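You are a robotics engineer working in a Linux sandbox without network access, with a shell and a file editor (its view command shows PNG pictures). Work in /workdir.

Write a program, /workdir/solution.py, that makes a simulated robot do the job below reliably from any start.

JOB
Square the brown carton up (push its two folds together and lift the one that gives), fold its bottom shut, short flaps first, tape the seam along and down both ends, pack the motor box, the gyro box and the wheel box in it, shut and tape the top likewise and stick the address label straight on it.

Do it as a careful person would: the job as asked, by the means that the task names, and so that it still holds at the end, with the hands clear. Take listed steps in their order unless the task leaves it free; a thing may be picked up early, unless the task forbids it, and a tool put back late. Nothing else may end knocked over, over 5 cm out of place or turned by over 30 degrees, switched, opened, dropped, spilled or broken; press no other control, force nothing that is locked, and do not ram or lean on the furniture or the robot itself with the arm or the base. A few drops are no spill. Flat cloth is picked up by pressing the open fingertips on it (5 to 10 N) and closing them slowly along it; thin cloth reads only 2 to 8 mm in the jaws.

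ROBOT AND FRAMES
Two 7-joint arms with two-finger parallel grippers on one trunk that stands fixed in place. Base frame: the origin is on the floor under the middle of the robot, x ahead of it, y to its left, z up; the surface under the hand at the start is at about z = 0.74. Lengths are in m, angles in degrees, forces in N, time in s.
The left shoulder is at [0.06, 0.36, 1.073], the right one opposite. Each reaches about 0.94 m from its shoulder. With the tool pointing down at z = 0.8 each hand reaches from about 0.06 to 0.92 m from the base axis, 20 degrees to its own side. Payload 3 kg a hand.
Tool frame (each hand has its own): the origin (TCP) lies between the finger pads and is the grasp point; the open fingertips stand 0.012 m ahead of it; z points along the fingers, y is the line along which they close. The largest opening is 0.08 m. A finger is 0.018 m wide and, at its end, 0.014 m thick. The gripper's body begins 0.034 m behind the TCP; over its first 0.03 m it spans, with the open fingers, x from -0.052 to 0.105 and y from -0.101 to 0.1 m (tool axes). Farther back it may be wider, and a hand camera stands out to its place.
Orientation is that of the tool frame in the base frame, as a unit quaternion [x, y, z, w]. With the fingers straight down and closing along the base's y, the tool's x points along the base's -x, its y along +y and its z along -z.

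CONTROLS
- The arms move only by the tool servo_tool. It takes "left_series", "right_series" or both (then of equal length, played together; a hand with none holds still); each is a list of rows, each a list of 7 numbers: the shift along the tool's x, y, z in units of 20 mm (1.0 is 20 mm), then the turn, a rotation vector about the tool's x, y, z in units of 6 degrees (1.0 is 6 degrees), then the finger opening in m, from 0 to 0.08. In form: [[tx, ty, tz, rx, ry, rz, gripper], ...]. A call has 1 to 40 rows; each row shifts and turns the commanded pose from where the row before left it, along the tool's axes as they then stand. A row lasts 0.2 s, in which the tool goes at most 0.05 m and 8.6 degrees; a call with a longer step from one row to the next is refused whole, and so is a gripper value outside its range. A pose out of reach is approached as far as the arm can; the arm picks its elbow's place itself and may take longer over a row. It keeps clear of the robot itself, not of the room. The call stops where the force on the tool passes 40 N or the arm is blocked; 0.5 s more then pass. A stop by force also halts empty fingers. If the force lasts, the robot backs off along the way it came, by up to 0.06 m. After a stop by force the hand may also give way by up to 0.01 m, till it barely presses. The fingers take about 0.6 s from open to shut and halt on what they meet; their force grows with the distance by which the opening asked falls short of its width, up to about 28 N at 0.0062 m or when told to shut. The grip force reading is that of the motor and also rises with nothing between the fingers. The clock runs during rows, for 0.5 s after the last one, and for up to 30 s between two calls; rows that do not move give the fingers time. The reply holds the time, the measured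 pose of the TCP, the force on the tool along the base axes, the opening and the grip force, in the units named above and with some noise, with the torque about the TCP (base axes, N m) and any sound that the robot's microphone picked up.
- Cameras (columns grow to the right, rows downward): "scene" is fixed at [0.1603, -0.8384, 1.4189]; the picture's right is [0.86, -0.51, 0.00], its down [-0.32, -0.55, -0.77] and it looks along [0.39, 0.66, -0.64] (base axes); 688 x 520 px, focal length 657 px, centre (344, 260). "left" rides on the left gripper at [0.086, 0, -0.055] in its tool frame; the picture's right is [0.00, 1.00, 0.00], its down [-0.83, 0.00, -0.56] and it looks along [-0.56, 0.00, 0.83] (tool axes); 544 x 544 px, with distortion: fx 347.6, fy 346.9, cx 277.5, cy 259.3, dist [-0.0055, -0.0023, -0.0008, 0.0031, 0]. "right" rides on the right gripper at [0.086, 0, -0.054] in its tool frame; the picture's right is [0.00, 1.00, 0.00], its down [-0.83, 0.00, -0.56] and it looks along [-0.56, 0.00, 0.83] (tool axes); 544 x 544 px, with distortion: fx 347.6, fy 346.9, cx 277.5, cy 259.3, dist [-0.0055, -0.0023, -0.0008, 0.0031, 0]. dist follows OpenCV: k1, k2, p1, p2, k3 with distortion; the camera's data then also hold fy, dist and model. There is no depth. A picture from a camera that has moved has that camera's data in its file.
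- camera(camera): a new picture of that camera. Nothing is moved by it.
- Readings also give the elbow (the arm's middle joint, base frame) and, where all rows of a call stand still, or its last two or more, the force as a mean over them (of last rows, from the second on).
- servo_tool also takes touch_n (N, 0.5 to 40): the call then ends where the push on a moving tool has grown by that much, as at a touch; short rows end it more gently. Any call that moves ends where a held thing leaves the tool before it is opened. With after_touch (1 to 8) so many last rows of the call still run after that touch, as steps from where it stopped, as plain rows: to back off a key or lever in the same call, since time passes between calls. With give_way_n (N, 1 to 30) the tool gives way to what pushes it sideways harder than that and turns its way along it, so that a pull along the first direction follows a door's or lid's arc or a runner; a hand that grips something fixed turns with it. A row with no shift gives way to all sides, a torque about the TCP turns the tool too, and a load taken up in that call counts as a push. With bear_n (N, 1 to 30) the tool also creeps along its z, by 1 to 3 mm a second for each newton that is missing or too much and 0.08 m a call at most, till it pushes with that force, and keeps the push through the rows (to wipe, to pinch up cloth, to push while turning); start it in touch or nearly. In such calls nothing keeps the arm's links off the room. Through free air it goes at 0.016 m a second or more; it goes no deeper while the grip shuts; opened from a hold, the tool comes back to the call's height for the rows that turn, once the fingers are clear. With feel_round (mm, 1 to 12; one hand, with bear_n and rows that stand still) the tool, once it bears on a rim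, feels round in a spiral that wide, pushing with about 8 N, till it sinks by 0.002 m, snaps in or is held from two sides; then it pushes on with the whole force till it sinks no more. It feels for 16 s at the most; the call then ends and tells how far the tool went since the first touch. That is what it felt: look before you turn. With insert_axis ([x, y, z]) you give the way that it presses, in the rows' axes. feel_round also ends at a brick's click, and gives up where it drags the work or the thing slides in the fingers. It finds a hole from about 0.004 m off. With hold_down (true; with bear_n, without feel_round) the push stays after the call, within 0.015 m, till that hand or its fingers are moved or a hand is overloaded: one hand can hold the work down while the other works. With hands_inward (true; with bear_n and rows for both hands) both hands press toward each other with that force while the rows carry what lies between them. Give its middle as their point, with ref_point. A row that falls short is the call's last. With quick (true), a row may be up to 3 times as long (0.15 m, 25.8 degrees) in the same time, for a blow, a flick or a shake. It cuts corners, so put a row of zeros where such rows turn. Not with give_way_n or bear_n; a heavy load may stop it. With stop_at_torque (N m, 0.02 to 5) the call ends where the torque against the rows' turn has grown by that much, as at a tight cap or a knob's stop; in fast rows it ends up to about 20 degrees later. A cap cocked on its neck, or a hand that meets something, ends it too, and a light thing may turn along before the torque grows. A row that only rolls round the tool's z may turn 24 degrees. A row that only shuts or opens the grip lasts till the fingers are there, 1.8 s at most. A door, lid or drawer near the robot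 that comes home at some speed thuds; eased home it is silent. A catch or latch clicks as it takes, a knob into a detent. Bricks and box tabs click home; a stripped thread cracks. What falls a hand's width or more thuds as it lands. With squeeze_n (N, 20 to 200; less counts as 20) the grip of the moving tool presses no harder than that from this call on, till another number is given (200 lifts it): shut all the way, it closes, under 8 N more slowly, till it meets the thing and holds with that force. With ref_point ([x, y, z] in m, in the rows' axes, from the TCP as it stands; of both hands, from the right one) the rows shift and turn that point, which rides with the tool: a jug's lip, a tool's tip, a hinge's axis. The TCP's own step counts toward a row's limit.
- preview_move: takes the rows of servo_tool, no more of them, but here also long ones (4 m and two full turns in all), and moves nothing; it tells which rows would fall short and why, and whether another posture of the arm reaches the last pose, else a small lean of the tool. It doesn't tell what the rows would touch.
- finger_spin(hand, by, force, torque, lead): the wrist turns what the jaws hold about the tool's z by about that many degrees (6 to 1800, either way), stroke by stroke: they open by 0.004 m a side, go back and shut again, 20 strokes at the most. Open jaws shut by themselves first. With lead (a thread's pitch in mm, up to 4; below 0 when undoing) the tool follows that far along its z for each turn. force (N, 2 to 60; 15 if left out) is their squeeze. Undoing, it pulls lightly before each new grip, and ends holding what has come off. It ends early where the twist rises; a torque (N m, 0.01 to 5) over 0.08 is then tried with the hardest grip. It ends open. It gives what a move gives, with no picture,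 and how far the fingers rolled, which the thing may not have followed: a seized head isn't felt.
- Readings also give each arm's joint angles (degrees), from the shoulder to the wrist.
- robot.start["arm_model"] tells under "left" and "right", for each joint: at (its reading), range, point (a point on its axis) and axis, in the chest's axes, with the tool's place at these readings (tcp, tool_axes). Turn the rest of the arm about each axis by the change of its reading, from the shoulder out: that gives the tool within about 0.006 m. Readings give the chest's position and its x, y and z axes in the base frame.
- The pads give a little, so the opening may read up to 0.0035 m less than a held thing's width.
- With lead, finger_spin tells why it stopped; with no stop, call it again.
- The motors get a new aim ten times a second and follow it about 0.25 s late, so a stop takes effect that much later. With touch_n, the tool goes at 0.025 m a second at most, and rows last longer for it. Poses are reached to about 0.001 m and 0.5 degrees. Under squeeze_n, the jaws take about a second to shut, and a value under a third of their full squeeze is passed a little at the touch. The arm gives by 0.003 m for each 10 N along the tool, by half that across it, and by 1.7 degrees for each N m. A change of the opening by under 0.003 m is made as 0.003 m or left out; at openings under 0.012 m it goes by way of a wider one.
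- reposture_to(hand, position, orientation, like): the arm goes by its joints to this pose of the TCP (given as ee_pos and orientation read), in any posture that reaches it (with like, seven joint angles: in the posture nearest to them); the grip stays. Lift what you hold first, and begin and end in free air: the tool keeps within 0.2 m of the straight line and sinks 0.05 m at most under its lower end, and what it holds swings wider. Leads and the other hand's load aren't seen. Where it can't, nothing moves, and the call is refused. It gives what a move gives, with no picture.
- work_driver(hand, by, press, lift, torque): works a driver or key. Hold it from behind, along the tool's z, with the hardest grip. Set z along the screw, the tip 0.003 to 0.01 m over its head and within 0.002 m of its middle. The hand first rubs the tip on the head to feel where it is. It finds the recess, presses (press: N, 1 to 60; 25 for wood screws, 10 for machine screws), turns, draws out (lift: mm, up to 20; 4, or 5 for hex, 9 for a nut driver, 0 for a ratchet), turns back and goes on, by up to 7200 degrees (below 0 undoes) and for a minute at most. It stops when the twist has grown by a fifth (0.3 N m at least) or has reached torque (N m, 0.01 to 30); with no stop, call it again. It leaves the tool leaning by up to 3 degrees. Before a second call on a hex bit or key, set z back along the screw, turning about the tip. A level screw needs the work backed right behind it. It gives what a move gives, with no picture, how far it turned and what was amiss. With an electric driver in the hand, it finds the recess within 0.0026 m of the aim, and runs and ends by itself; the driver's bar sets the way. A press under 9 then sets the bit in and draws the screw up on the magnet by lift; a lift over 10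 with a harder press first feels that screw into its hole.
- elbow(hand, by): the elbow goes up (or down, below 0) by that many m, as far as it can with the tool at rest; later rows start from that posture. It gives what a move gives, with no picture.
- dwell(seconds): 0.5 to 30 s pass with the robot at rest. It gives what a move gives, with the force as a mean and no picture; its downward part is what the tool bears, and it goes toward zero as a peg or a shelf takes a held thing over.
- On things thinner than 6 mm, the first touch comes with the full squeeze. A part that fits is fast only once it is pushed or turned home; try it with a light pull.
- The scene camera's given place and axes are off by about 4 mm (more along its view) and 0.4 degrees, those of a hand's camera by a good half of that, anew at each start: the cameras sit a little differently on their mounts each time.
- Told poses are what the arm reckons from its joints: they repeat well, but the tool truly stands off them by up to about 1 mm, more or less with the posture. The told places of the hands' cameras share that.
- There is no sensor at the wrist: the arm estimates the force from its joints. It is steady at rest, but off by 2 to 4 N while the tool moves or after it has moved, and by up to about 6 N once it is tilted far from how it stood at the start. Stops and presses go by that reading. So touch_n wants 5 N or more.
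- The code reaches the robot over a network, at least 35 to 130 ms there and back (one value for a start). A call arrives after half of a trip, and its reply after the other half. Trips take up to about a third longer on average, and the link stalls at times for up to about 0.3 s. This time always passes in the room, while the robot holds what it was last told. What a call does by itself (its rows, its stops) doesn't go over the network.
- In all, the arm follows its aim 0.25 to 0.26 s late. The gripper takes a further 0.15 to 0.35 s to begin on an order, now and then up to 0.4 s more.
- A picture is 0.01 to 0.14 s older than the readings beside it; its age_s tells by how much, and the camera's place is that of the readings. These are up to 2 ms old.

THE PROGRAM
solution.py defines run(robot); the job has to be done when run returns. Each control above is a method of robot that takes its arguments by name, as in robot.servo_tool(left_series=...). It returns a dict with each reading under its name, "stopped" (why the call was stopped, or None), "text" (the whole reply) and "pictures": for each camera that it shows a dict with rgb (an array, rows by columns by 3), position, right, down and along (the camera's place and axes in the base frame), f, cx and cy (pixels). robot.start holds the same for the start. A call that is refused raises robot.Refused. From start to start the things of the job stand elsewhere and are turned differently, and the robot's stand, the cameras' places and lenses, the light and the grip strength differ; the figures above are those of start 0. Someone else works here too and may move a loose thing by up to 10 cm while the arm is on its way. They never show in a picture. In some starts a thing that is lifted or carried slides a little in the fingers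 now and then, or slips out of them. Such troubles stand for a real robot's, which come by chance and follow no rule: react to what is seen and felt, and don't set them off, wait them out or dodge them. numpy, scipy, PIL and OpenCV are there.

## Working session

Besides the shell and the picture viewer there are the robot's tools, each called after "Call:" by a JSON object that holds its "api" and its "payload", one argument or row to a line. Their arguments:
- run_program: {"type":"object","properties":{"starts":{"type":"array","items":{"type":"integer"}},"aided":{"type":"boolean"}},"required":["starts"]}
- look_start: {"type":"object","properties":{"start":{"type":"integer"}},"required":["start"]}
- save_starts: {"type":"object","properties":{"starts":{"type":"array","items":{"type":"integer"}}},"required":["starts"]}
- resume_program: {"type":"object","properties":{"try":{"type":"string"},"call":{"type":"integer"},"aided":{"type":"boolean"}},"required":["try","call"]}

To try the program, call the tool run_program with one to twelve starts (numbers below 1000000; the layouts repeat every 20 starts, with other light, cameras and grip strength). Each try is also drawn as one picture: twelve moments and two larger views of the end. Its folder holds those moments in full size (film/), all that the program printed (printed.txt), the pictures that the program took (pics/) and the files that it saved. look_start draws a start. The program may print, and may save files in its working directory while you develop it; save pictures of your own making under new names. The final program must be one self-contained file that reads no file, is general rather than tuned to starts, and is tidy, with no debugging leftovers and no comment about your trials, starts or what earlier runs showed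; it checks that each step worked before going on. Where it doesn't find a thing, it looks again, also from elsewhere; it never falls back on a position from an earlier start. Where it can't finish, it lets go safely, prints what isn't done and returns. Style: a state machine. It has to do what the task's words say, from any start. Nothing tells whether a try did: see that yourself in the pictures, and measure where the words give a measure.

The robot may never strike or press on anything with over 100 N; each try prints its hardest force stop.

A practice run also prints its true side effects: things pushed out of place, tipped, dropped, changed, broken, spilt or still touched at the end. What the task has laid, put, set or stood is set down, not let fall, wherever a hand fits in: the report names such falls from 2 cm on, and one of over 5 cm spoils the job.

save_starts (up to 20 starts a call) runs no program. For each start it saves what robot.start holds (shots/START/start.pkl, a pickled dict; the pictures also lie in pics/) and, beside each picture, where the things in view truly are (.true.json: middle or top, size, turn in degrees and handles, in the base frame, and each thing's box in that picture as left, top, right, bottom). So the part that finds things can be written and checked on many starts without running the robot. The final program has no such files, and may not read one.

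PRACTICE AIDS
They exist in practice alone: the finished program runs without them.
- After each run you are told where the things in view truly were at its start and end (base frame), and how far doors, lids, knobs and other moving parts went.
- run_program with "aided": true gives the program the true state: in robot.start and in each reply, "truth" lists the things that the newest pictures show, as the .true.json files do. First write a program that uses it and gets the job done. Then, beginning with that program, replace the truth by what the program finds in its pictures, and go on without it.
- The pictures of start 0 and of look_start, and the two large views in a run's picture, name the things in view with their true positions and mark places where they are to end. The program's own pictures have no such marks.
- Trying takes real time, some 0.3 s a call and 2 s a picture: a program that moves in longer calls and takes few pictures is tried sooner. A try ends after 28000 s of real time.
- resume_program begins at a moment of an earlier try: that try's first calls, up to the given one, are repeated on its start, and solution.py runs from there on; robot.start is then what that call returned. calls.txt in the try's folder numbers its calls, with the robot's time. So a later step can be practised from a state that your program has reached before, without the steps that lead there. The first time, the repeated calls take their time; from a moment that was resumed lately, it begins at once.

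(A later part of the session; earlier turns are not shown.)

```bash
cd /workdir; cat src/d_eyes.py
```

```text
# ---------------------------------------------------------------- seeing

def bridged(image, reach):
    """The image with its gaps filled, where they are at most twice that many pixels wide in some direction."""
    filled = []
    for angle in range(0, 180, 30):
        line, way = np.zeros((2 * reach + 1,) * 2, np.uint8), np.round(reach * vec(cos(angle), sin(angle))).astype(int)
        cv2.line(line, (reach - way).tolist(), (reach + way).tolist(), 1)
        filled.append(cv2.morphologyEx(image, cv2.MORPH_CLOSE, line | line[::-1, ::-1]))
    return np.max(filled, 0)


# How well a pixel's redness, yellowness and brightness suit a colour.
COLOURS = {
    "card": lambda r, y, b: ramp(r, 0.04, 0.11) * ramp(y, 0.07, 0.15) * ramp(r, 0.5, 0.42) * np.maximum(ramp(y, 0.52, 0.44), ramp(b, -0.8, -0.65)),
    "red": lambda r, y, b: ramp(r - np.maximum(y, 0), 0.15, 0.3),
    "warm": lambda r, y, b: ramp(r, 0.15, 0.3),
    "motor box": lambda r, y, b: ramp(-r - y, 0.15, 0.27),
    "gyro box": lambda r, y, b: np.maximum(ramp(y - r, 0.12, 0.28), ramp(b, -0.1, 0.05) * ramp(y - r, 0.02, 0.06)) * ramp(r, -0.03, -0.09),
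    "wheel box": lambda r, y, b: np.maximum(ramp(r, 0.42, 0.5), ramp(r - y / 2, 0.09, 0.15)) * ramp(y, -0.02, 0.03) * ramp(r + b, -0.9, -0.7),
    "dark": lambda r, y, b: ramp(b, -0.4, -0.6) * ramp(np.abs(r + 0.04), 0.16, 0.1) * ramp(np.abs(y + 0.05), 0.2, 0.13),
    "white": lambda r, y, b: ramp(b, -0.55, -0.35) * ramp(np.hypot(r, y), 0.2, 0.1),
}


def table_tones(tones, rgb):
    """The redness, yellowness and brightness of the white table."""
    red, yellow, bright = tones
    pale = (np.abs(red - 0.05) < 0.14) & (np.abs(yellow - 0.1) < 0.17) & (bright > np.percentile(bright, 97) - 0.5)
    white = pale & (np.max(rgb, 2) < 250)
    if white.sum() < 2000:
        white = bright >= np.percentile(bright, 90)
    return np.array([np.median(red[white]), np.median(yellow[white]), np.median(bright[pale | white])], np.float32)


class View:
    """A hand camera's picture, with its colours taken relative to the white table."""

    def __init__(self, picture, hand, opening, white=None):
        self.hand = hand
        self.eye = Pose(vec(*picture["position"]), np.column_stack([picture[axis] for axis in ("right", "down", "along")]))
        self.focal, self.centre = vec(picture["f"], picture.get("fy", picture["f"])), vec(picture["cx"], picture["cy"])
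        self.dist = vec(*picture.get("dist", [0] * 5))
        light = np.log(cv2.GaussianBlur(np.asarray(picture["rgb"], np.float32), (0, 0), 0.8) + 8)
        tones = np.stack([light[..., 0] - light[..., 1], light[..., 1] - light[..., 2], light[..., 1]])
        self.white = table_tones(tones, picture["rgb"]) if white is None else white
        self.red, self.yellow, self.bright = tones - self.white[:, None, None]
        self.free = np.ones(self.bright.shape, np.uint8)
        finger = corners((-0.013, opening / 2 - 0.003, -0.034), (0.014, opening / 2 + 0.03, 0.016))
        for part in (finger, finger * vec(1, -1, 1), corners((-0.02, -0.1, -0.04), (0.023, 0.1, -0.033))):
            self.hide(hand(part))
        self.maps = {}

    def hide(self, part):
        """Leaves out what lies behind that convex part."""
        cv2.fillConvexPoly(self.free, cv2.convexHull(self.pixels(part).astype(np.int32)), 0)

    def without_floor(self, front, left):
        """Leaves out what is seen past the table's front and left edges."""
        pixels = np.dstack(np.meshgrid(*map(np.arange, self.free.shape[::-1])))
        rays = np.insert((pixels - self.centre) / self.focal, 2, 1, axis=2) @ self.eye.R.T
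        points = self.eye.p + rays * (TABLE - self.eye.p[2]) / np.minimum(rays[..., 2:], -0.01)
        self.free[(points[..., 0] < front) | (points[..., 1] > left)] = 0
        return self

    def correct(self, mount_error):
        self.eye = Pose(self.eye(mount_error), self.eye.R)
        return self

    def votes(self, colour):
        """1 where that colour shows, -1 where it doesn't, 0 behind the fingers."""
        if colour not in self.maps:
            match = COLOURS[colour](self.red, self.yellow, self.bright).astype(np.float32)
            if colour in BOXES:
                glare = ramp(self.bright, 0.15, 0.3)
                match = np.maximum(bridged(match, int(5.5 / (self.eye.p[2] - TABLE))), glare / 2)
            self.maps[colour] = (2 * match - 1) * self.free
        return self.maps[colour]

    def pixels(self, points):
        local = (points - self.eye.p) @ self.eye.R
        xy = local[..., :2] / np.maximum(local[..., 2:], 0.01)
        k1, k2, p1, p2, _ = self.dist
        r2 = np.minimum((xy ** 2).sum(-1, keepdims=True), 2)
        tangential = vec(p2, p1)
        return (xy * (1 + k1 * r2 + k2 * r2 ** 2 + 2 * (xy @ tangential)[..., None]) + r2 * tangential) * self.focal + self.centre

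    def sample(self, image, points):
        """The image's values at those points; nan where they aren't seen."""
        pixels = self.pixels(points).astype(np.float32)
        rows = pixels.reshape(-1, pixels.shape[-2], 2)
        image = np.where(self.free, image, np.float32("nan"))
        return cv2.remap(image, rows, None, cv2.INTER_LINEAR, borderValue=math.nan).reshape(pixels.shape[:-1])

    def count(self, colour, parts):
        """The sum of the votes within the outline of those convex parts, and the outline's area."""
        outlines = [self.pixels(part) for part in parts]
        points, size = np.vstack(outlines), self.free.shape[::-1]
        low, high = (np.clip(corner, 0, size).astype(int) for corner in (points.min(0), points.max(0) + 2))
        if (high <= low).any():
            return 0.0, 0
        mask = np.zeros((high - low)[::-1], np.uint8)
        for outline in outlines:
            cv2.fillConvexPoly(mask, cv2.convexHull((16 * (outline - low)).astype(np.int32)), 1, shift=4)
        area = cv2.countNonZero(mask)
        return cv2.mean(self.votes(colour)[low[1]:high[1], low[0]:high[0]], mask)[0] * area, area

    def shows(self, colour, part):
        votes, area = self.count(colour, [part])
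        return votes > 0.1 * area


PADS = np.array([[0.002, -0.0445, 0.0004], [0.002, 0.0445, 0.0004]])  # the middles of the dark pads, with the jaws wide open


def find_mount_error(views):
    """How far a camera sits from its told place, in its own axes, by where its views show the pads."""
    view, brightest = views[0], np.max([view.bright for view in views], 0)
    pads, seen = view.hand(PADS), []
    for corner in np.maximum(view.pixels(pads).astype(int) - 75, 0):
        window = brightest[corner[1]:corner[1] + 150, corner[0]:corner[0] + 150]
        dark = cv2.morphologyEx((window < np.percentile(window, 8) + 0.5).astype(np.uint8), cv2.MORPH_OPEN, np.ones((7, 7)))
        _, _, stats, middles = cv2.connectedComponentsWithStats(dark)
        seen.append(corner + middles[1 + stats[1:, cv2.CC_STAT_AREA].argmax()])
    error = least_squares(lambda shift: (view.pixels(pads - view.eye.R @ shift) - seen).ravel(), ORIGIN, x_scale=0.001).x
    return error if np.linalg.norm(error) < 0.012 else ORIGIN


def mosaic(views, image, xs, ys, z):
    """Each view's image on a level plane: rows along x, columns along y."""
    points = np.stack(np.meshgrid(xs, ys, [z], indexing="ij"), -1)[:, :, 0]
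    return np.array([view.sample(image(view), points) for view in views])


def mean_seen(images):
    seen = np.isfinite(images)
    return np.where(seen, images, 0).sum(0) / np.maximum(seen.sum(0), 1)


def spots(views, colour, z, radius, xs, ys, count=3):
    """Where, within those ranges, most of a disc at that height has the colour."""
    step = 0.004
    xs, ys = np.arange(*xs, step), np.arange(*ys, step)
    image = mean_seen(mosaic(views, lambda view: view.votes(colour) + 1, xs, ys, z)).astype(np.float32)
    size = 2 * round(radius / step) + 1
    image = cv2.filter2D(image, -1, cv2.getStructuringElement(cv2.MORPH_ELLIPSE, (size, size)).astype(np.float32), borderType=cv2.BORDER_CONSTANT)
    found, least = [], image.max() / 2
    while len(found) < count and image.max() > least:
        i, j = np.unravel_index(image.argmax(), image.shape)
        found.append(vec(xs[i], ys[j], 0))
        cv2.circle(image, (int(j), int(i)), size, 0, -1)
    return found


def agreement(views, layers):
    """The votes for a model, given as layers of (colour, weight, convex parts), and the most that there could be."""
    counts = [(weight * votes, max(weight, 0) * area) for colour, weight, parts in layers for view in views
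              for votes, area in [view.count(colour, parts)]]
    return np.sum(counts, 0)


def fit(views, model, guesses, steps):
    """The model's values that suit the views best, and how well they do (1 at best)."""
    loss = lambda values: -agreement(views, model(*values))[0]
    values = vec(*min(guesses, key=loss))
    for scale in (1, 0.4, 0.12):
        simplex = values + scale * np.vstack([np.zeros(len(values)), np.diag(steps)])
        values = minimize(loss, values, method="Nelder-Mead", options=dict(initial_simplex=simplex, maxfev=22 * len(values))).x
    votes, most = agreement(views, model(*values))
    return values, votes / max(most, 1)


class Shape(NamedTuple):
    """How a rigid thing looks, in its own frame."""
    name: str
    height: float  # of its frame
    layers: list
    mark: np.ndarray  # the middle of a patch in the first layer's colour
    radius: float  # of that patch
    least: float  # agreement by which it counts as found
    period: int = 360


LABEL = corners((-0.045, -0.03, 0), (0.045, 0.03, 0))
LABEL_ON_FEEDER, LABEL_ON_CARTON = place(-0.038, 0, 0), place(0, 0.032, LID)

FLAT = Shape("carton", TABLE, [("card", 1, [corners((-FLAT_LENGTH, -FLAT_WIDTH, 0.002), (FLAT_LENGTH, FLAT_WIDTH, 0.009))])],
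             0.01 * Z, 0.12, 0.7, 180)
CORE = ROLL + circle(0.037, 24) + 0.026 * Z
GUN = Shape("tape gun", GUN_HEIGHT, [("red", 1, [HANDLE, CORE])], ROLL + 0.026 * Z, 0.037, 0.5)


def feeder_layers(label):
    """The dark feeder, less the label that lies on it at that pose."""
    return [("dark", 1, [corners((-0.059, -0.06, -0.075), (0.059, 0.06, 0)), label(LABEL)]), ("dark", -2, [label(LABEL)])]


FEEDER = Shape("label feeder", TABLE + 0.075, feeder_layers(LABEL_ON_FEEDER), -0.025 * Z, 0.06, 0.4)
STUCK_LABEL = Shape("label", ON_BOTTOM + LID, [("white", 2, [LABEL]), ("white", -1, [LABEL + 0.007 * np.sign(LABEL)])],
                    ORIGIN, 0.03, 0.3, 180)


def placed(frame, layers):
    return [(colour, weight, [frame(part) for part in parts]) for colour, weight, parts in layers]


def box_shape(name, size, floor=TABLE):
    return Shape(name, floor + size[2] / 2, [(name, 1, [corners(-size / 2, size / 2)])], size / 2 * Z, 0.03, 0.15, 180)


def fallen_gun_shape(rest):
    """The gun resting that way. On its back, its plate hides most of the roll."""
    roll, red = ROLL_RIMS, [HANDLE]
    if rest == "upright":
        red = [HANDLE, CORE]
    elif rest == "on its back":
        roll, red = roll[roll[:, 1] > 0.038], [np.minimum(HANDLE, 0.013), CORE[CORE[:, 1] > 0.038] * vec(1, 1, -1)]
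    return Shape("tape gun", TABLE, placed(GUN_RESTS[rest], [("warm", 1, [roll]), ("red", 2, red)]), 0.055 * Z, 0.035, 0.4)


def fit_shape(views, shape, marks, yaws):
    """The pose of the thing, whose mark is near one of those points."""
    def pose(x, y, yaw):
        return put(shape.mark, vec(x, y, shape.height + shape.mark[2]), turned(Z, wrap(yaw)))

    def model(*values):
        return placed(pose(*values), shape.layers)

    fits = [fit(views, model, [(*mark[:2], yaw) for yaw in yaws], (0.012, 0.012, 8)) for mark in marks]
    values, quality = max(fits, key=lambda fitted: agreement(views, model(*fitted[0]))[0], default=(ORIGIN, 0))
    if quality < shape.least:
        raise Unseen(shape.name)
    return pose(*values)


def find(views, shape, xs, ys):
    """The pose of the thing, wherever within those ranges it is."""
    marks = spots(views, shape.layers[0][0], shape.height + shape.mark[2], shape.radius, xs, ys)
    return fit_shape(views, shape, marks, range(0, shape.period, 6))


def find_near(views, shape, pose, within=0.13):
    x, y, _ = pose(shape.mark)
    return find(views, shape, (x - within, x + within), (y - within, y + within))


def find_again(views, shape, pose, within=0.012):
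    """The pose of the thing from close by; it has to be about where it was."""
    found = fit_shape(views, shape, [pose(shape.mark)], [pose.yaw])
    expect(apart(found, pose) < within and found.angle_to(pose) < 10, f"the {shape.name} has moved")
    return found


def find_likeliest(views, shapes, xs, ys):
    """The key of the shape that suits the views best, and its pose."""
    found = {}
    for key, shape in shapes.items():
        with suppress(Unseen):
            found[key] = find(views, shape, xs, ys)
    if not found:
        raise Unseen(shape.name)
    return max(found.items(), key=lambda entry: agreement(views, placed(entry[1], shapes[entry[0]].layers))[0])


WORK_X, WORK_Y = (0.2, 0.9), (-0.55, 0.15)


def find_flat(views):
    """The flat carton, its x toward the fold that is farther from the slits in its upper layer."""
    flat = find(views, FLAT, WORK_X, WORK_Y)

    def slit(pose):
        points = np.stack(np.meshgrid(np.linspace(-0.04, -0.021, 20), np.r_[-0.1:-0.055:10j, 0.055:0.1:10j], [0.01]), -1)[:, :, 0]
        profiles = np.array([view.sample(view.bright, pose(points)) for view in views])
        return mean_seen((profiles.max(2) - profiles.min(2)).ravel())

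    return max((flat, flat @ twist(Z, 180)), key=slit) @ place(-0.003, 0, 0)


def find_table(views):
    """The x of the table's front edge and the y of its left edge."""
    def edge(values, profile):
        rise = cv2.filter2D(profile, -1, np.sign(np.arange(-3.0, 4))[:, None], borderType=cv2.BORDER_REPLICATE)
        if rise.max() < 1:
            raise Unseen("table's edge")
        return values[rise.argmax()]

    image = lambda xs, ys: mean_seen(mosaic(views, lambda view: (view.votes("white") + 1) / 2, xs, ys, TABLE))
    xs, ys = np.arange(0.2, 0.55, 0.003), np.arange(0.38, 0, -0.003)
    front = edge(xs, np.percentile(image(xs, np.arange(-0.45, 0.1, 0.01)), 80, axis=1))
    return front, edge(ys, np.percentile(image(front + np.arange(0.01, 0.15, 0.005), ys), 70, axis=0))


def find_leaflet(views, front):
    """The line of shadow at the foot of the leaflet that stands behind the work; its x runs across that line."""
    xs, ys = np.arange(0.36, 0.6, 0.002), np.arange(-0.12, 0.12, 0.008)
    points = np.stack(np.meshgrid(xs, ys, [0], indexing="ij"), -1)[:, :, 0]
    frames, strength = [place(front, -0.2, TABLE, yaw) for yaw in np.arange(-14, 14.1, 0.7)], []
    for frame in frames:
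        bright = np.array([view.sample(view.bright, frame(points)) for view in views])
        beside = np.minimum(np.roll(bright, 9, 1), np.roll(bright, -3, 1))
        strength.append(np.median(mean_seen(np.clip(beside - bright, 0, 0.2) * (beside > -0.5)), 1))
    strength = np.array(strength)[:, 9:-3]
    strong = np.flatnonzero(strength.max(0) > max(0.03, 0.6 * strength.max()))
    if not strong.size:
        raise Unseen("leaflet")
    nearest = strength[:, :strong[0] + 6]
    row, column = np.unravel_index(nearest.argmax(), nearest.shape)
    return frames[row] @ place(xs[9 + column], 0, 0)


def find_label(views, feeder):
    """The label's pose, also if it lies askew on the feeder."""
    def model(x, y, yaw, *label):
        return placed(place(x, y, FEEDER.height, yaw), feeder_layers(label_pose(*label)))

    def label_pose(along, across, skew):
        return place(along, across, 0, skew) @ LABEL_ON_FEEDER

    guesses = [(*feeder.p[:2], feeder.yaw - skew * share, 0, 0, skew) for skew in range(-48, 49, 8) for share in (0, 0.5, 1)]
    for _ in range(2):
        values, quality = fit(views, model, guesses, (0.006, 0.006, 5, 0.006, 0.006, 5))
        guesses = [values]
    if quality < FEEDER.least:
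        raise Unseen("label")
    return place(*values[:2], FEEDER.height, values[2]) @ label_pose(*values[3:])


FLAPS = {"far": X, "near": -X, "left": Y, "right": -Y}  # each with the way that its wall faces


def carton_shape(depth, shear, flaps):
    """The body, down to that depth, and the flaps, folded in by those angles."""
    half = vec(LENGTH + BOARD, WIDTH + BOARD, 0)
    parts = [corners(-half - depth * Z, half + LONG_HINGE * Z)]
    for outward, angle in zip(FLAPS.values(), flaps):
        hinge = outward * half + Z * (SHORT_HINGE if outward[0] else LONG_HINGE)
        tip = hinge + FLAP * (Z * cos(angle) - outward * sin(angle))
        side = np.cross(Z, outward) * half
        parts.append(np.array([hinge - side, hinge + side, tip - 0.96 * side, tip + 0.96 * side]))
    return [part + np.outer(part[:, 1], X) * sin(shear) for part in parts]


def find_tube(views, guess):
    """The squared carton lying on its side, and by how much its end walls lean."""
    def model(x, y, yaw, shear):
        frame = place(x, y, ON_SIDE, yaw) @ twist(X, 90)
        return [("card", 1, [frame(part) for part in carton_shape(FLAT_WIDTH, shear, [0] * 4)])]

    starts = [guess.p, *spots(views, "card", ON_SIDE, 0.1, WORK_X, WORK_Y, 1)]
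    (x, y, yaw, shear), quality = fit(views, model, [(*start[:2], guess.yaw + by, 0) for start in starts for by in range(-90, 90, 10)], (0.01, 0.01, 5, 8))
    if quality < 0.8:
        raise Unseen("carton")
    return place(x, y, ON_SIDE, TIP_YAW + wrap(yaw - TIP_YAW, 180)), shear


def find_carton(views, guess, flaps):
    """The upright carton and its flaps' angles. An angle that hardly shows in the outline stays as expected."""
    z = guess.p[2]

    def model(angles, x, y, yaw, shear):
        return [("card", 1, [place(x, y, z, yaw)(part) for part in carton_shape(z - TABLE, shear, angles.values())])]

    def merit(angles, values):
        surprise = sum(min((angles[flap] - flaps[flap]) ** 2 / 1600, 1) for flap in FLAPS)
        return agreement(views, model(angles, *values))[0] - 2500 * surprise

    def refined(values):
        angles = flaps
        for steps in (range(-180, 181, 10), range(-8, 9, 2)):
            for flap in FLAPS:
                trials = [{**angles, flap: angles[flap] + by} for by in steps if abs(angles[flap] + by) <= 90]
                angles = max(trials, key=lambda trial: merit(trial, values))
            values, quality = fit(views, partial(model, angles), [values], (0.004, 0.004, 2, 3))
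        return angles, values, quality

    starts = [guess.p, *spots(views, "card", z, 0.08, WORK_X, WORK_Y, 1)]
    guesses = [(*start[:2], guess.yaw + by, 0) for start in starts for by in range(-90, 90, 10)]
    moved, _ = fit(views, partial(model, flaps), guesses, (0.01, 0.01, 5, 3))
    angles, values, quality = max(refined(moved), refined((*guess.p[:2], guess.yaw, 0)), key=lambda found: merit(*found[:2]))
    if quality < 0.55:
        raise Unseen("carton")
    return place(*values[:2], z, values[2]), angles


def find_in_carton(views, name, carton):
    """The end of the open carton (1 is far, -1 near) toward which that box lies in it."""
    shape = box_shape(name, BOXES[name], TABLE + 0.02)._replace(least=0.3)
    x, y, _ = carton.inverse()(find_near(views, shape, carton, LENGTH).p)
    expect(abs(x) < LENGTH and abs(y) < WIDTH, name, Unseen)
    return 1 if x > 0 else -1


def find_slip(view, colour, body, ways):
    """How far a body, given in the hand's frame, has tipped between the fingers and slid those ways."""
    def slip(pitch, *slides):
        return Pose(np.dot(slides, ways), turned(Y, pitch))

    guesses = [(pitch, slide, *[0] * len(ways[1:])) for pitch in range(-40, 41, 5) for slide in (0, -0.008, 0.008)]
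    values, quality = fit([view], lambda *values: [(colour, 1, [(view.hand @ slip(*values))(body)])], guesses, [3] + [0.003] * len(ways))
    expect(quality > 0.15, "thing in the hand", Unseen)
    return slip(*values)


def find_gun_grip(view):
    """The hand's pose in the frame of the gun, by the well-lit part of the handle."""
    view.hide(view.hand(corners((-0.06, -0.04, -0.012), (0.022, 0.04, -0.012))))
    grip = GUN_GRIP @ Pose(ORIGIN, find_slip(view, "red", GUN_GRIP.inverse()(HANDLE), [Y]).R.T)
    return grip if grip.angle_to(GUN_GRIP) > 1.5 else GUN_GRIP


def tape_shows(views, face, xs):
    """Whether, at each of those x, the middle of a face differs in colour from its two sides in one of the views."""
    strips = [np.linspace(y - 0.009, y + 0.009, 9) for y in (-0.046, 0, 0.046)]
    points = face(np.stack(np.meshgrid(xs, np.concatenate(strips), [0], indexing="ij"), -1)[:, :, 0])
    contrasts = []
    for view in views:
        tones = np.array([view.sample(image, points) for image in (view.red, view.yellow / 2)])
        contrasts.append(np.hypot(*np.median(tones.reshape(2, -1, 3, 9), 3) @ vec(-0.5, 1, -0.5)))
    return (np.array(contrasts) > 0.022).any(0).all()


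def is_taped(views, carton):
    """Whether tape runs along the lid and down both ends; the first view faces the far end, the other the near one."""
    ends = [carton @ Pose(outward * (LENGTH + BOARD) + LID * Z, axes(outward, -Z)) for outward in (X, -X)]
    return (tape_shows(views, carton.shifted(LID * Z), np.linspace(-0.085, 0.085, 9))
            and all(tape_shows([view], end, (0.014, 0.022, 0.03)) for view, end in zip(views, ends)))
```

```bash
cd /workdir; cat src/e_room.py
```

```text
# ---------------------------------------------------------------- where there is room

def frame_points(low, high, step):
    """Points along the edges of a box."""
    lines = [np.linspace(a, b, math.ceil((b - a) / step) + 1) for a, b in zip(low, high)]
    points = np.stack(np.meshgrid(*lines), -1).reshape(-1, 3)
    return points[(np.isclose(points, low) | np.isclose(points, high)).sum(1) >= 2]


def hand_points(opening):
    return np.vstack([frame_points(low, high, max(0.016, 0.45 * np.subtract(high, low).min())) for low, high in hand_parts(opening)])


def swept(frame, beats, opening):
    """The outlines of the hands at all those beats."""
    return np.vstack([(frame @ pose)(hand_points(opening)) for beat in beats for pose in beat.values()])


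def underside(*clouds):
    """The lowest of those points in each small square of the table."""
    points = np.vstack(clouds)
    points = points[np.argsort(points[:, 2])]
    return points[np.unique(np.round(points[:, :2] / 0.008), axis=0, return_index=True)[1]]


def footprint(half_x, half_y):
    """Points on the table, closely along a rectangle's rim and more sparsely within."""
    inner = np.meshgrid(span(-half_x, half_x, 0.025), span(-half_y, half_y, 0.025), [TABLE])
    return np.vstack([frame_points((-half_x, -half_y, TABLE), (half_x, half_y, TABLE), 0.01),
                      np.stack(inner, -1).reshape(-1, 3)])


def grid(xs, ys):
    """Shifts on the table, a centimetre apart, within those two ranges."""
    return np.stack(np.meshgrid(*(np.arange(low, high + 0.005, 0.01) for low, high in (xs, ys)), [0]), -1).reshape(-1, 3)


def level(pose):
    return place(*pose.p[:2], 0, pose.yaw)


def between(stops):
    """Poses close together on the way through those stops."""
    return [a.blend(b, share) for a, b in zip(stops, stops[1:])
            for share in span(0, 1, 1 / max(np.linalg.norm(b.p - a.p) / 0.012, a.angle_to(b) / 4, 1))]


class Block(NamedTuple):
    """An upright prism on the table: a rectangle about the pose, widened by a radius."""
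    pose: Pose
    half: tuple
    top: float
    radius: float = 0.0

    def clearance(self, points, shifts=ORIGIN[None]):
        """How near those points come, for each of the shifts."""
        points = points[points[:, 2] < TABLE + self.top + ENOUGH]
        offsets = (points[:, :2] - self.pose.p[:2]) @ self.pose.R[:2, :2]
        x, y = (np.abs(offsets[:, i] + shifts[:, :2] @ self.pose.R[:2, i:i + 1]) - self.half[i] for i in (0, 1))
        aside = np.hypot(np.maximum(x, 0), np.maximum(y, 0)) + np.minimum(np.maximum(x, y), 0) - self.radius
        above = points[:, 2] - TABLE - self.top
        distance = np.hypot(np.maximum(aside, 0), np.maximum(above, 0)) + np.minimum(np.maximum(aside, above), 0)
        return distance.min(1, initial=ENOUGH)

    def outline(self):
        return level(self.pose)(corners((*np.negative(self.half), TABLE), (*self.half, TABLE + self.top)))


class Plan(NamedTuple):
    way: list
    points: np.ndarray  # all that moves there, in the base frame
    score: float


ENOUGH, SCANT = 0.02, 0.006  # clearances: more than the one is no better, less than the other is a risk
SHIFT_COST = 0.009  # the clearance that it is worth to leave a box where it lies


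def worth(clearance):
    return clearance + 3 * np.minimum(clearance - SCANT, 0)


class Room:
    """What stands on the table, as last seen, and the choice of places for the work."""

    def __init__(self, front, left, leaflet, gun, feeder, boxes):
        self.front, self.left, self.leaflet = front, left, leaflet
        self.gun, self.feeder, self.boxes = gun, feeder, boxes
        self.right = gun.p[1] - 0.07
        self.sizes = dict(BOXES)  # as the boxes lie
        self.gun_away = False

    def box_shape(self, name):
        return box_shape(name, self.sizes[name])

    def box_blocks(self, but=None):
        return [Block(box, self.sizes[name][:2] / 2, self.sizes[name][2]) for name, box in self.boxes.items() if name != but]

    def clearance(self, points, shifts=ORIGIN[None], also=()):
        """How near those points come to anything but the boxes, for each of the shifts."""
        blocks = [Block(self.feeder, (0.059, 0.06), 0.077), Block(self.feeder @ place(-0.06, 0, 0), (0.023, 0.03), 0.079),
                  Block(place(0.6, self.right - 0.5, 0), (0.5, 0.5), 0.06), *also]
        if not self.gun_away:
            blocks += [Block(self.gun @ place(*ROLL), (0, 0), 0.058, ROLL_RADIUS), Block(self.gun @ place(-0.035, 0, 0), (0.066, 0.012), 0.043),
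                       Block(self.gun @ place(0.11, -0.02, 0), (0.097, 0.026), 0.058)]
        facing = self.leaflet.R @ vec(-cos(LEAFLET_LEAN), 0, sin(LEAFLET_LEAN))
        ahead = ((points[points[:, 2] < LEAFLET_TOP + ENOUGH] - self.leaflet.p) @ facing).min(initial=1) + shifts @ facing
        return np.min([ahead] + [block.clearance(points, shifts) for block in blocks], 0)

    def on_table(self, points, shifts):
        """How far those points stay from the table's edges, for each of the shifts."""
        return np.minimum(points[:, 0].min() + shifts[:, 0] - self.front, self.left - points[:, 1].max() - shifts[:, 1])

    def judge(self, points, shifts, least, tidying):
        """The worth of the clearance; while tidying, a box in the way counts as the cost of shifting it."""
        least, cost = np.minimum(least, self.clearance(points, shifts)), 0
        for block in self.box_blocks():
            clear = block.clearance(points, shifts)
            shifted = tidying & (clear < SCANT)
            least, cost = np.where(shifted, least, np.minimum(least, clear)), cost + SHIFT_COST * shifted
        return worth(least) - cost

    def places(self, body, feet, shifts, yaws, dislike, tidying, count=1):
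        """The best places for a body that stands on those feet."""
        found = []
        for yaw in yaws:
            turn = twist(Z, yaw)
            score = self.judge(turn(body), shifts, self.on_table(turn(feet), shifts), tidying) - dislike(shifts, yaw)
            found += [(score[i], turn.shifted(shifts[i])) for i in np.argsort(-score)[:max(1, count // 4)]]
        found.sort(key=lambda entry: -entry[0])
        return [Plan([pose], pose(body), score) for score, pose in found[:count]]

    def place_to_square(self, flat, tidying=False):
        """The way of the flat carton to where both hands can get at its folds."""
        flat, sheet = level(flat), footprint(FLAT_LENGTH, FLAT_WIDTH)
        body = underside(sheet, swept(place(0, 0, TABLE), [at_both_folds(), *backing_off(0.014)[:2]], 0.04))
        feet = np.vstack([footprint(FLAT_LENGTH - 0.01, 0.05), footprint(FLAT_LENGTH + 0.025, 0.03)])

        def dislike(shifts, yaw):
            x, y = shifts.T[:2]
            cramped = np.maximum(0.44 + 0.002 * max(-95 - yaw, 0) - x, 0) + np.maximum(x - 0.6, 0) + np.maximum(np.abs(y + 0.21) - 0.11, 0)
            effort = np.linalg.norm(shifts - flat.p, axis=1) + 0.002 * abs(wrap(yaw - flat.yaw))
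            return 0.04 * effort + 0.3 * cramped + 4e-5 * max(abs(yaw - TIP_YAW) - 7, 0)

        here, = self.places(body, feet, flat.p[None], [flat.yaw], dislike, tidying)
        plans = [Plan([], here.points, here.score + 0.002)] if -124 < flat.yaw < -36 else []
        lies_free = self.judge(flat(sheet), ORIGIN[None], SCANT, False)[0]
        for plan in self.places(body, feet, grid((0.42, 0.6), (-0.32, -0.1)), range(-122, -36, 5), dislike, tidying, 40):
            goal = plan.way[0]
            for way in ([goal], [Pose(goal.p, flat.R), goal], [Pose(flat.p, goal.R), goal]):
                trail = np.vstack([pose(sheet) for pose in between([flat, *way])])
                squeeze = self.judge(trail, ORIGIN[None], SCANT, False)[0] - lies_free
                plans.append(Plan(way, underside(plan.points, trail), plan.score + min(squeeze, 0) / 2 - 1e-4 * len(way)))
        return max(plans, key=lambda plan: plan.score)

    def place_to_tip(self, tube, tidying=False):
        """Where the tube is taken from the sides: as it lies, if that will do."""
        tube, sheet = level(tube), footprint(0.1, FLAT_WIDTH)
        body = underside(sheet, swept(place(0, 0, ON_SIDE), [tube_clamp(0), tube_clamp(0.018)], CLAMP_OPENING))
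        dislike = lambda shifts, yaw: awkward_tip(shifts, yaw) + 0.02 * np.linalg.norm(shifts - tube.p, axis=1)
        best, = self.places(body, sheet * vec(1, 0.5, 1), grid((0.45, 0.58), (-0.3, -0.06)), (-98, TIP_YAW, -86), dislike, tidying)
        here, = self.places(body, sheet * vec(1, 0.5, 1), tube.p[None], [tube.yaw], dislike, tidying)
        return here if here.score > best.score - 0.008 else best

    def place_to_stand(self, tidying=False):
        """Where the tube is stood on its top flaps and can be turned round."""
        body = underside(footprint(0.11, 0.08), circle(0.125) + TABLE * Z,
                         swept(place(0, 0, ON_FLAPS) @ twist(X, -90), [tube_clamp(0), tube_clamp(0.018)], CLAMP_OPENING))
        dislike = lambda shifts, yaw: awkward_tip(shifts, yaw) + 0.02 * np.linalg.norm(shifts - WORK_MIDDLE, axis=1)
        return self.places(body, circle(0.115), grid((0.45, 0.58), (-0.31, -0.06)), (-98, TIP_YAW, -86), dislike, tidying)[0]

    def bench(self, end, tidying=False):
        """Where the carton stands while that end is shut and taped."""
        carton = place(0, 0, ON_FLAPS if end == "bottom" else ON_BOTTOM)
        gun = np.vstack([ROLL + circle(ROLL_RADIUS) + side * 0.029 * Z for side in (-1, 1)] + [ROLLER + circle(0.012)])
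        gun = np.vstack([gun, GUN_GRIP(hand_points(0.022))])
        clouds = [footprint(0.1, 0.072), (carton @ gun_at(LENGTH + 0.028, LID - TAIL, FAR_LEAN))(gun)]
        if end == "bottom":
            clouds += [circle(0.125) + TABLE * Z,
                       swept(carton @ twist(Y, 180), [side_clamp(-45, 0), side_clamp(-45, 0.02)], 0.06)]
        else:
            clouds += [swept(carton, [side_clamp(30, 0), side_clamp(30, 0.02), on_long_flaps(-75), in_long_flaps(-85)], 0.06)]
        hand_work = [Block(self.gun, (0.04, 0.102), 0.0)]
        if end == "top":
            hand_work.append(Block(self.feeder @ place(-0.155, -0.015, 0), (0.095, 0.045), 0.0))

        def dislike(shifts, yaw):
            x, y = (shifts - WORK_MIDDLE).T[:2]
            spare = yaw - handy_yaw(shifts)
            askew = 0.0008 * np.maximum(np.abs(spare) - 2, 0) + 0.004 * np.maximum(-spare - (3 if end == "bottom" else 8), 0)
            near_end, handle_end = (np.hypot(*(shifts - turned(Z, yaw) @ (back * X) - SHOULDER[RIGHT]).T[:2]) for back in (LENGTH, 0.34))
            cramped = (np.maximum(0.35 - near_end, 0) + 0.3 * np.maximum(-0.045 - x, 0)
                       + (1 if end == "bottom" else 0.2) * np.maximum(0.163 - handle_end, 0))
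            arms_crossed = np.maximum(0.67 * x - 0.77 * y + 0.0036 * yaw - 0.175, 0)
            stretched = np.maximum(np.hypot(*(shifts + turned(Z, yaw) @ (0.029 * X) - SHOULDER[LEFT]).T[:2]) - 0.775, 0)
            in_the_way = sum(ENOUGH - block.clearance(twist(Z, yaw)(clouds[0]), shifts) for block in hand_work)
            return askew + cramped + arms_crossed + 2 * stretched * (end == "top") + in_the_way + 0.03 * np.hypot(x, y)

        return self.places(underside(*clouds), footprint(0.11, 0.08), grid((0.45, 0.58), (-0.31, -0.05)), range(-6, 28, 3), dislike, tidying)[0]

    def grasps(self, name, box, carton, shifts=ORIGIN[None]):
        """Both ways round to take that box, each with the hand's clearance for each of the shifts."""
        size, found = self.sizes[name], []
        for frame in (box, box @ twist(Z, 180)):
            hand = place(*frame.p[:2], TABLE + size[2] / 2, frame.yaw) @ box_grip(size)
            clear = self.clearance(underside(hand(hand_points(size[1] + GRASP_SLACK))), shifts,
                                   self.box_blocks(name) + [open_carton(carton)])
            found.append((hand, clear - strain(LEFT, hand.shifted(shifts.mean(0)))))
        return found

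    def grasp(self, name, carton):
        hand, clear = max(self.grasps(name, self.boxes[name], carton), key=lambda grasp: grasp[1][0])
        return hand, clear[0]

    def box_in_the_way(self, flat):
        """A box that would hinder the work or cannot be taken where it lies, and how to shift it."""
        square = self.place_to_square(flat, True)
        later = [self.place_to_tip([flat, *square.way][-1] @ TUBE_ON_FLAT, True), self.place_to_stand(True),
                 self.bench("bottom", True), self.bench("top", True)]
        needed, carton = np.vstack([plan.points for plan in later]), later[-1].way[0]
        sheet = level(flat)(footprint(FLAT_LENGTH, FLAT_WIDTH))
        for name, block in zip(self.boxes, self.box_blocks()):
            if (min(block.clearance(needed)[0], self.grasp(name, carton)[1] + 0.002) < SCANT
                    or block.clearance(square.points)[0] < min(SCANT, block.clearance(sheet)[0] - 0.002)):
                shift = self.shift_of(name, carton, underside(needed, square.points), Block(flat, (FLAT_LENGTH, FLAT_WIDTH), 0.011))
                if shift:
                    return name, *shift
        return None

    def box_hemmed_in(self, name, carton):
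        """How to shift that box, if it cannot be taken where it lies."""
        if self.grasp(name, carton)[1] < SCANT / 2:
            return self.shift_of(name, carton, level(carton)(footprint(0.1, 0.072)), open_carton(carton))
        return None

    def shift_of(self, name, carton, keep_clear, obstacle):
        """The way to slide a box to where it is out of the way and can be taken, with the touch and opening for it."""
        size, box = self.sizes[name], level(self.boxes[name])
        body, blocks = footprint(*size[:2] / 2), self.box_blocks(name) + [obstacle]
        shifts = grid((box.p[0] - 0.16, box.p[0] + 0.16), (box.p[1] - 0.08, box.p[1] + 0.16))

        def clearance(turn):
            return np.min([self.clearance(turn(body), shifts, blocks), self.on_table(turn(body), shifts),
                           Block(turn, size[:2] / 2, size[2]).clearance(keep_clear, -shifts),
                           np.maximum(*(clear for _, clear in self.grasps(name, turn, carton, shifts)))], 0)

        return self.best_slide(LEFT, box, body, size, blocks, shifts, clearance)

    def gun_hemmed_in(self, rest, gun, carton):
        """How to drag the fallen gun, if it cannot be taken as it is. If it stands, it is dragged sideways, and tips over."""
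        gun, take = level(gun), at_handle_end(rest).shifted(TABLE * Z)
        body, hand = underside(GUN_RESTS[rest](GUN_OUTLINE) + TABLE * Z), underside(take(hand_points(GUN_OPENING)))
        blocks, width = self.box_blocks() + [shut_carton(carton)], 0.09 if rest in LYING else 0.04
        shifts = np.vstack([gun.p, grid((gun.p[0] - 0.2, gun.p[0] + 0.12), (gun.p[1] - 0.2, gun.p[1] + 0.12))[::3]])

        def promise(turn, shifts):
            if rest not in LYING:
                return np.abs(gun.inverse()(shifts)[:, 1]) - 0.08
            hands = [turn.shifted(shift) @ take for shift in shifts]
            return self.clearance(turn(hand), shifts, blocks) - [strain(RIGHT, pose) + apart(pose, within_reach(RIGHT, pose)) for pose in hands]

        def clearance(turn):
            follows_turn = ENOUGH + np.linalg.norm(shifts - gun.p, axis=1) - turn.angle_to(gun) / 300
            return np.min([self.clearance(turn(body), shifts, blocks), self.on_table(circle(0.04), shifts),
                           promise(turn, shifts), follows_turn], 0)

        if promise(twist(Z, gun.yaw), shifts[:1])[0] < SCANT / 2:
            return self.best_slide(RIGHT, gun, body, vec(width, width, GUN_RESTS[rest](ROLL_RIMS)[:, 2].max()), blocks, shifts, clearance)
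        return None

    def best_slide(self, hand, start, body, top, blocks, shifts, clearance):
        """The way to slide a body to where the clearance for its turn is good, with the touch on its top and the opening."""
        touches = [(touch, opening, underside(touch(hand_points(opening)))) for touch, opening in touches_on(top)]
        goals, options = [], []
        for by in range(-90, 91, 15):
            turn = twist(Z, start.yaw + by)
            score = worth(clearance(turn)) - 0.06 * np.linalg.norm(shifts - start.p, axis=1) - 5e-5 * abs(by)
            goals += [(score[i], turn.shifted(shifts[i])) for i in np.argsort(-score)[:6]]
        lies_free = min(self.clearance(start(body), also=blocks)[0], SCANT)
        for score, goal in goals:
            way = [start, *between([start, goal])]
            trail = self.clearance(np.vstack([pose(body) for pose in way]), also=blocks)[0] - lies_free
            for touch, opening, outline in touches:
                clear = self.clearance(np.vstack([pose(outline) for pose in way[::3] + way[-1:]]), also=blocks)[0]
                if clear > SCANT / 2:
                    clear -= max(strain(hand, pose @ touch) for pose in (start, goal))
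                    merit = score + 3 * min(trail, 0) + worth(min(clear, 0.01)) + 0.04 * opening - 0.01 * touch.R[2, 2]
                    options.append((merit, [start, goal], touch, opening))
        return max(options, key=lambda option: option[0], default=())[1:]


GUN_OUTLINE = np.vstack([ROLL_RIMS, frame_points(HANDLE[0], HANDLE[-1], 0.015), frame_points((0.13, -0.044, -0.028), (0.203, -0.02, 0.028), 0.015)])
WORK_MIDDLE = vec(0.52, -0.17, 0)
TIP_YAW = -92
TUBE_ON_FLAT = place(-0.03, 0, ON_SIDE - TABLE)


def handy_yaw(points):
    """The yaw of a seam there from which on the right arm has room for the gun at its near end."""
    x, y = (points - WORK_MIDDLE).T[:2]
    return 16 - 115 * x + 55 * y - 180 * y ** 2


def awkward_tip(shifts, yaw):
    """How much the wrists are cramped when they tip the tube there."""
    x, y = shifts.T[:2]
    outside = np.maximum(0.47 - x, 0) + np.maximum(x - 0.58, 0) + np.maximum(np.abs(y + 0.17) - 0.12, 0)
    return 0.4 * outside + 0.0015 * np.maximum(np.abs(yaw - TIP_YAW - 35 * (y + 0.19)) - 6, 0)


def strain(hand, pose):
    """A cost, as a loss of clearance, for a wrist far from the middle of its range."""
    angle = abs(wrist_angle(hand, pose)[0] - WRIST_MIDDLE)
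    return 1e-5 * angle + 0.002 * max(angle - 135, 0)


def open_carton(carton):
    return Block(carton, (0.102, 0.128), 0.16)


def shut_carton(carton):
    return Block(carton, (0.102, 0.075), carton.p[2] + LID + 0.003 - TABLE)
```

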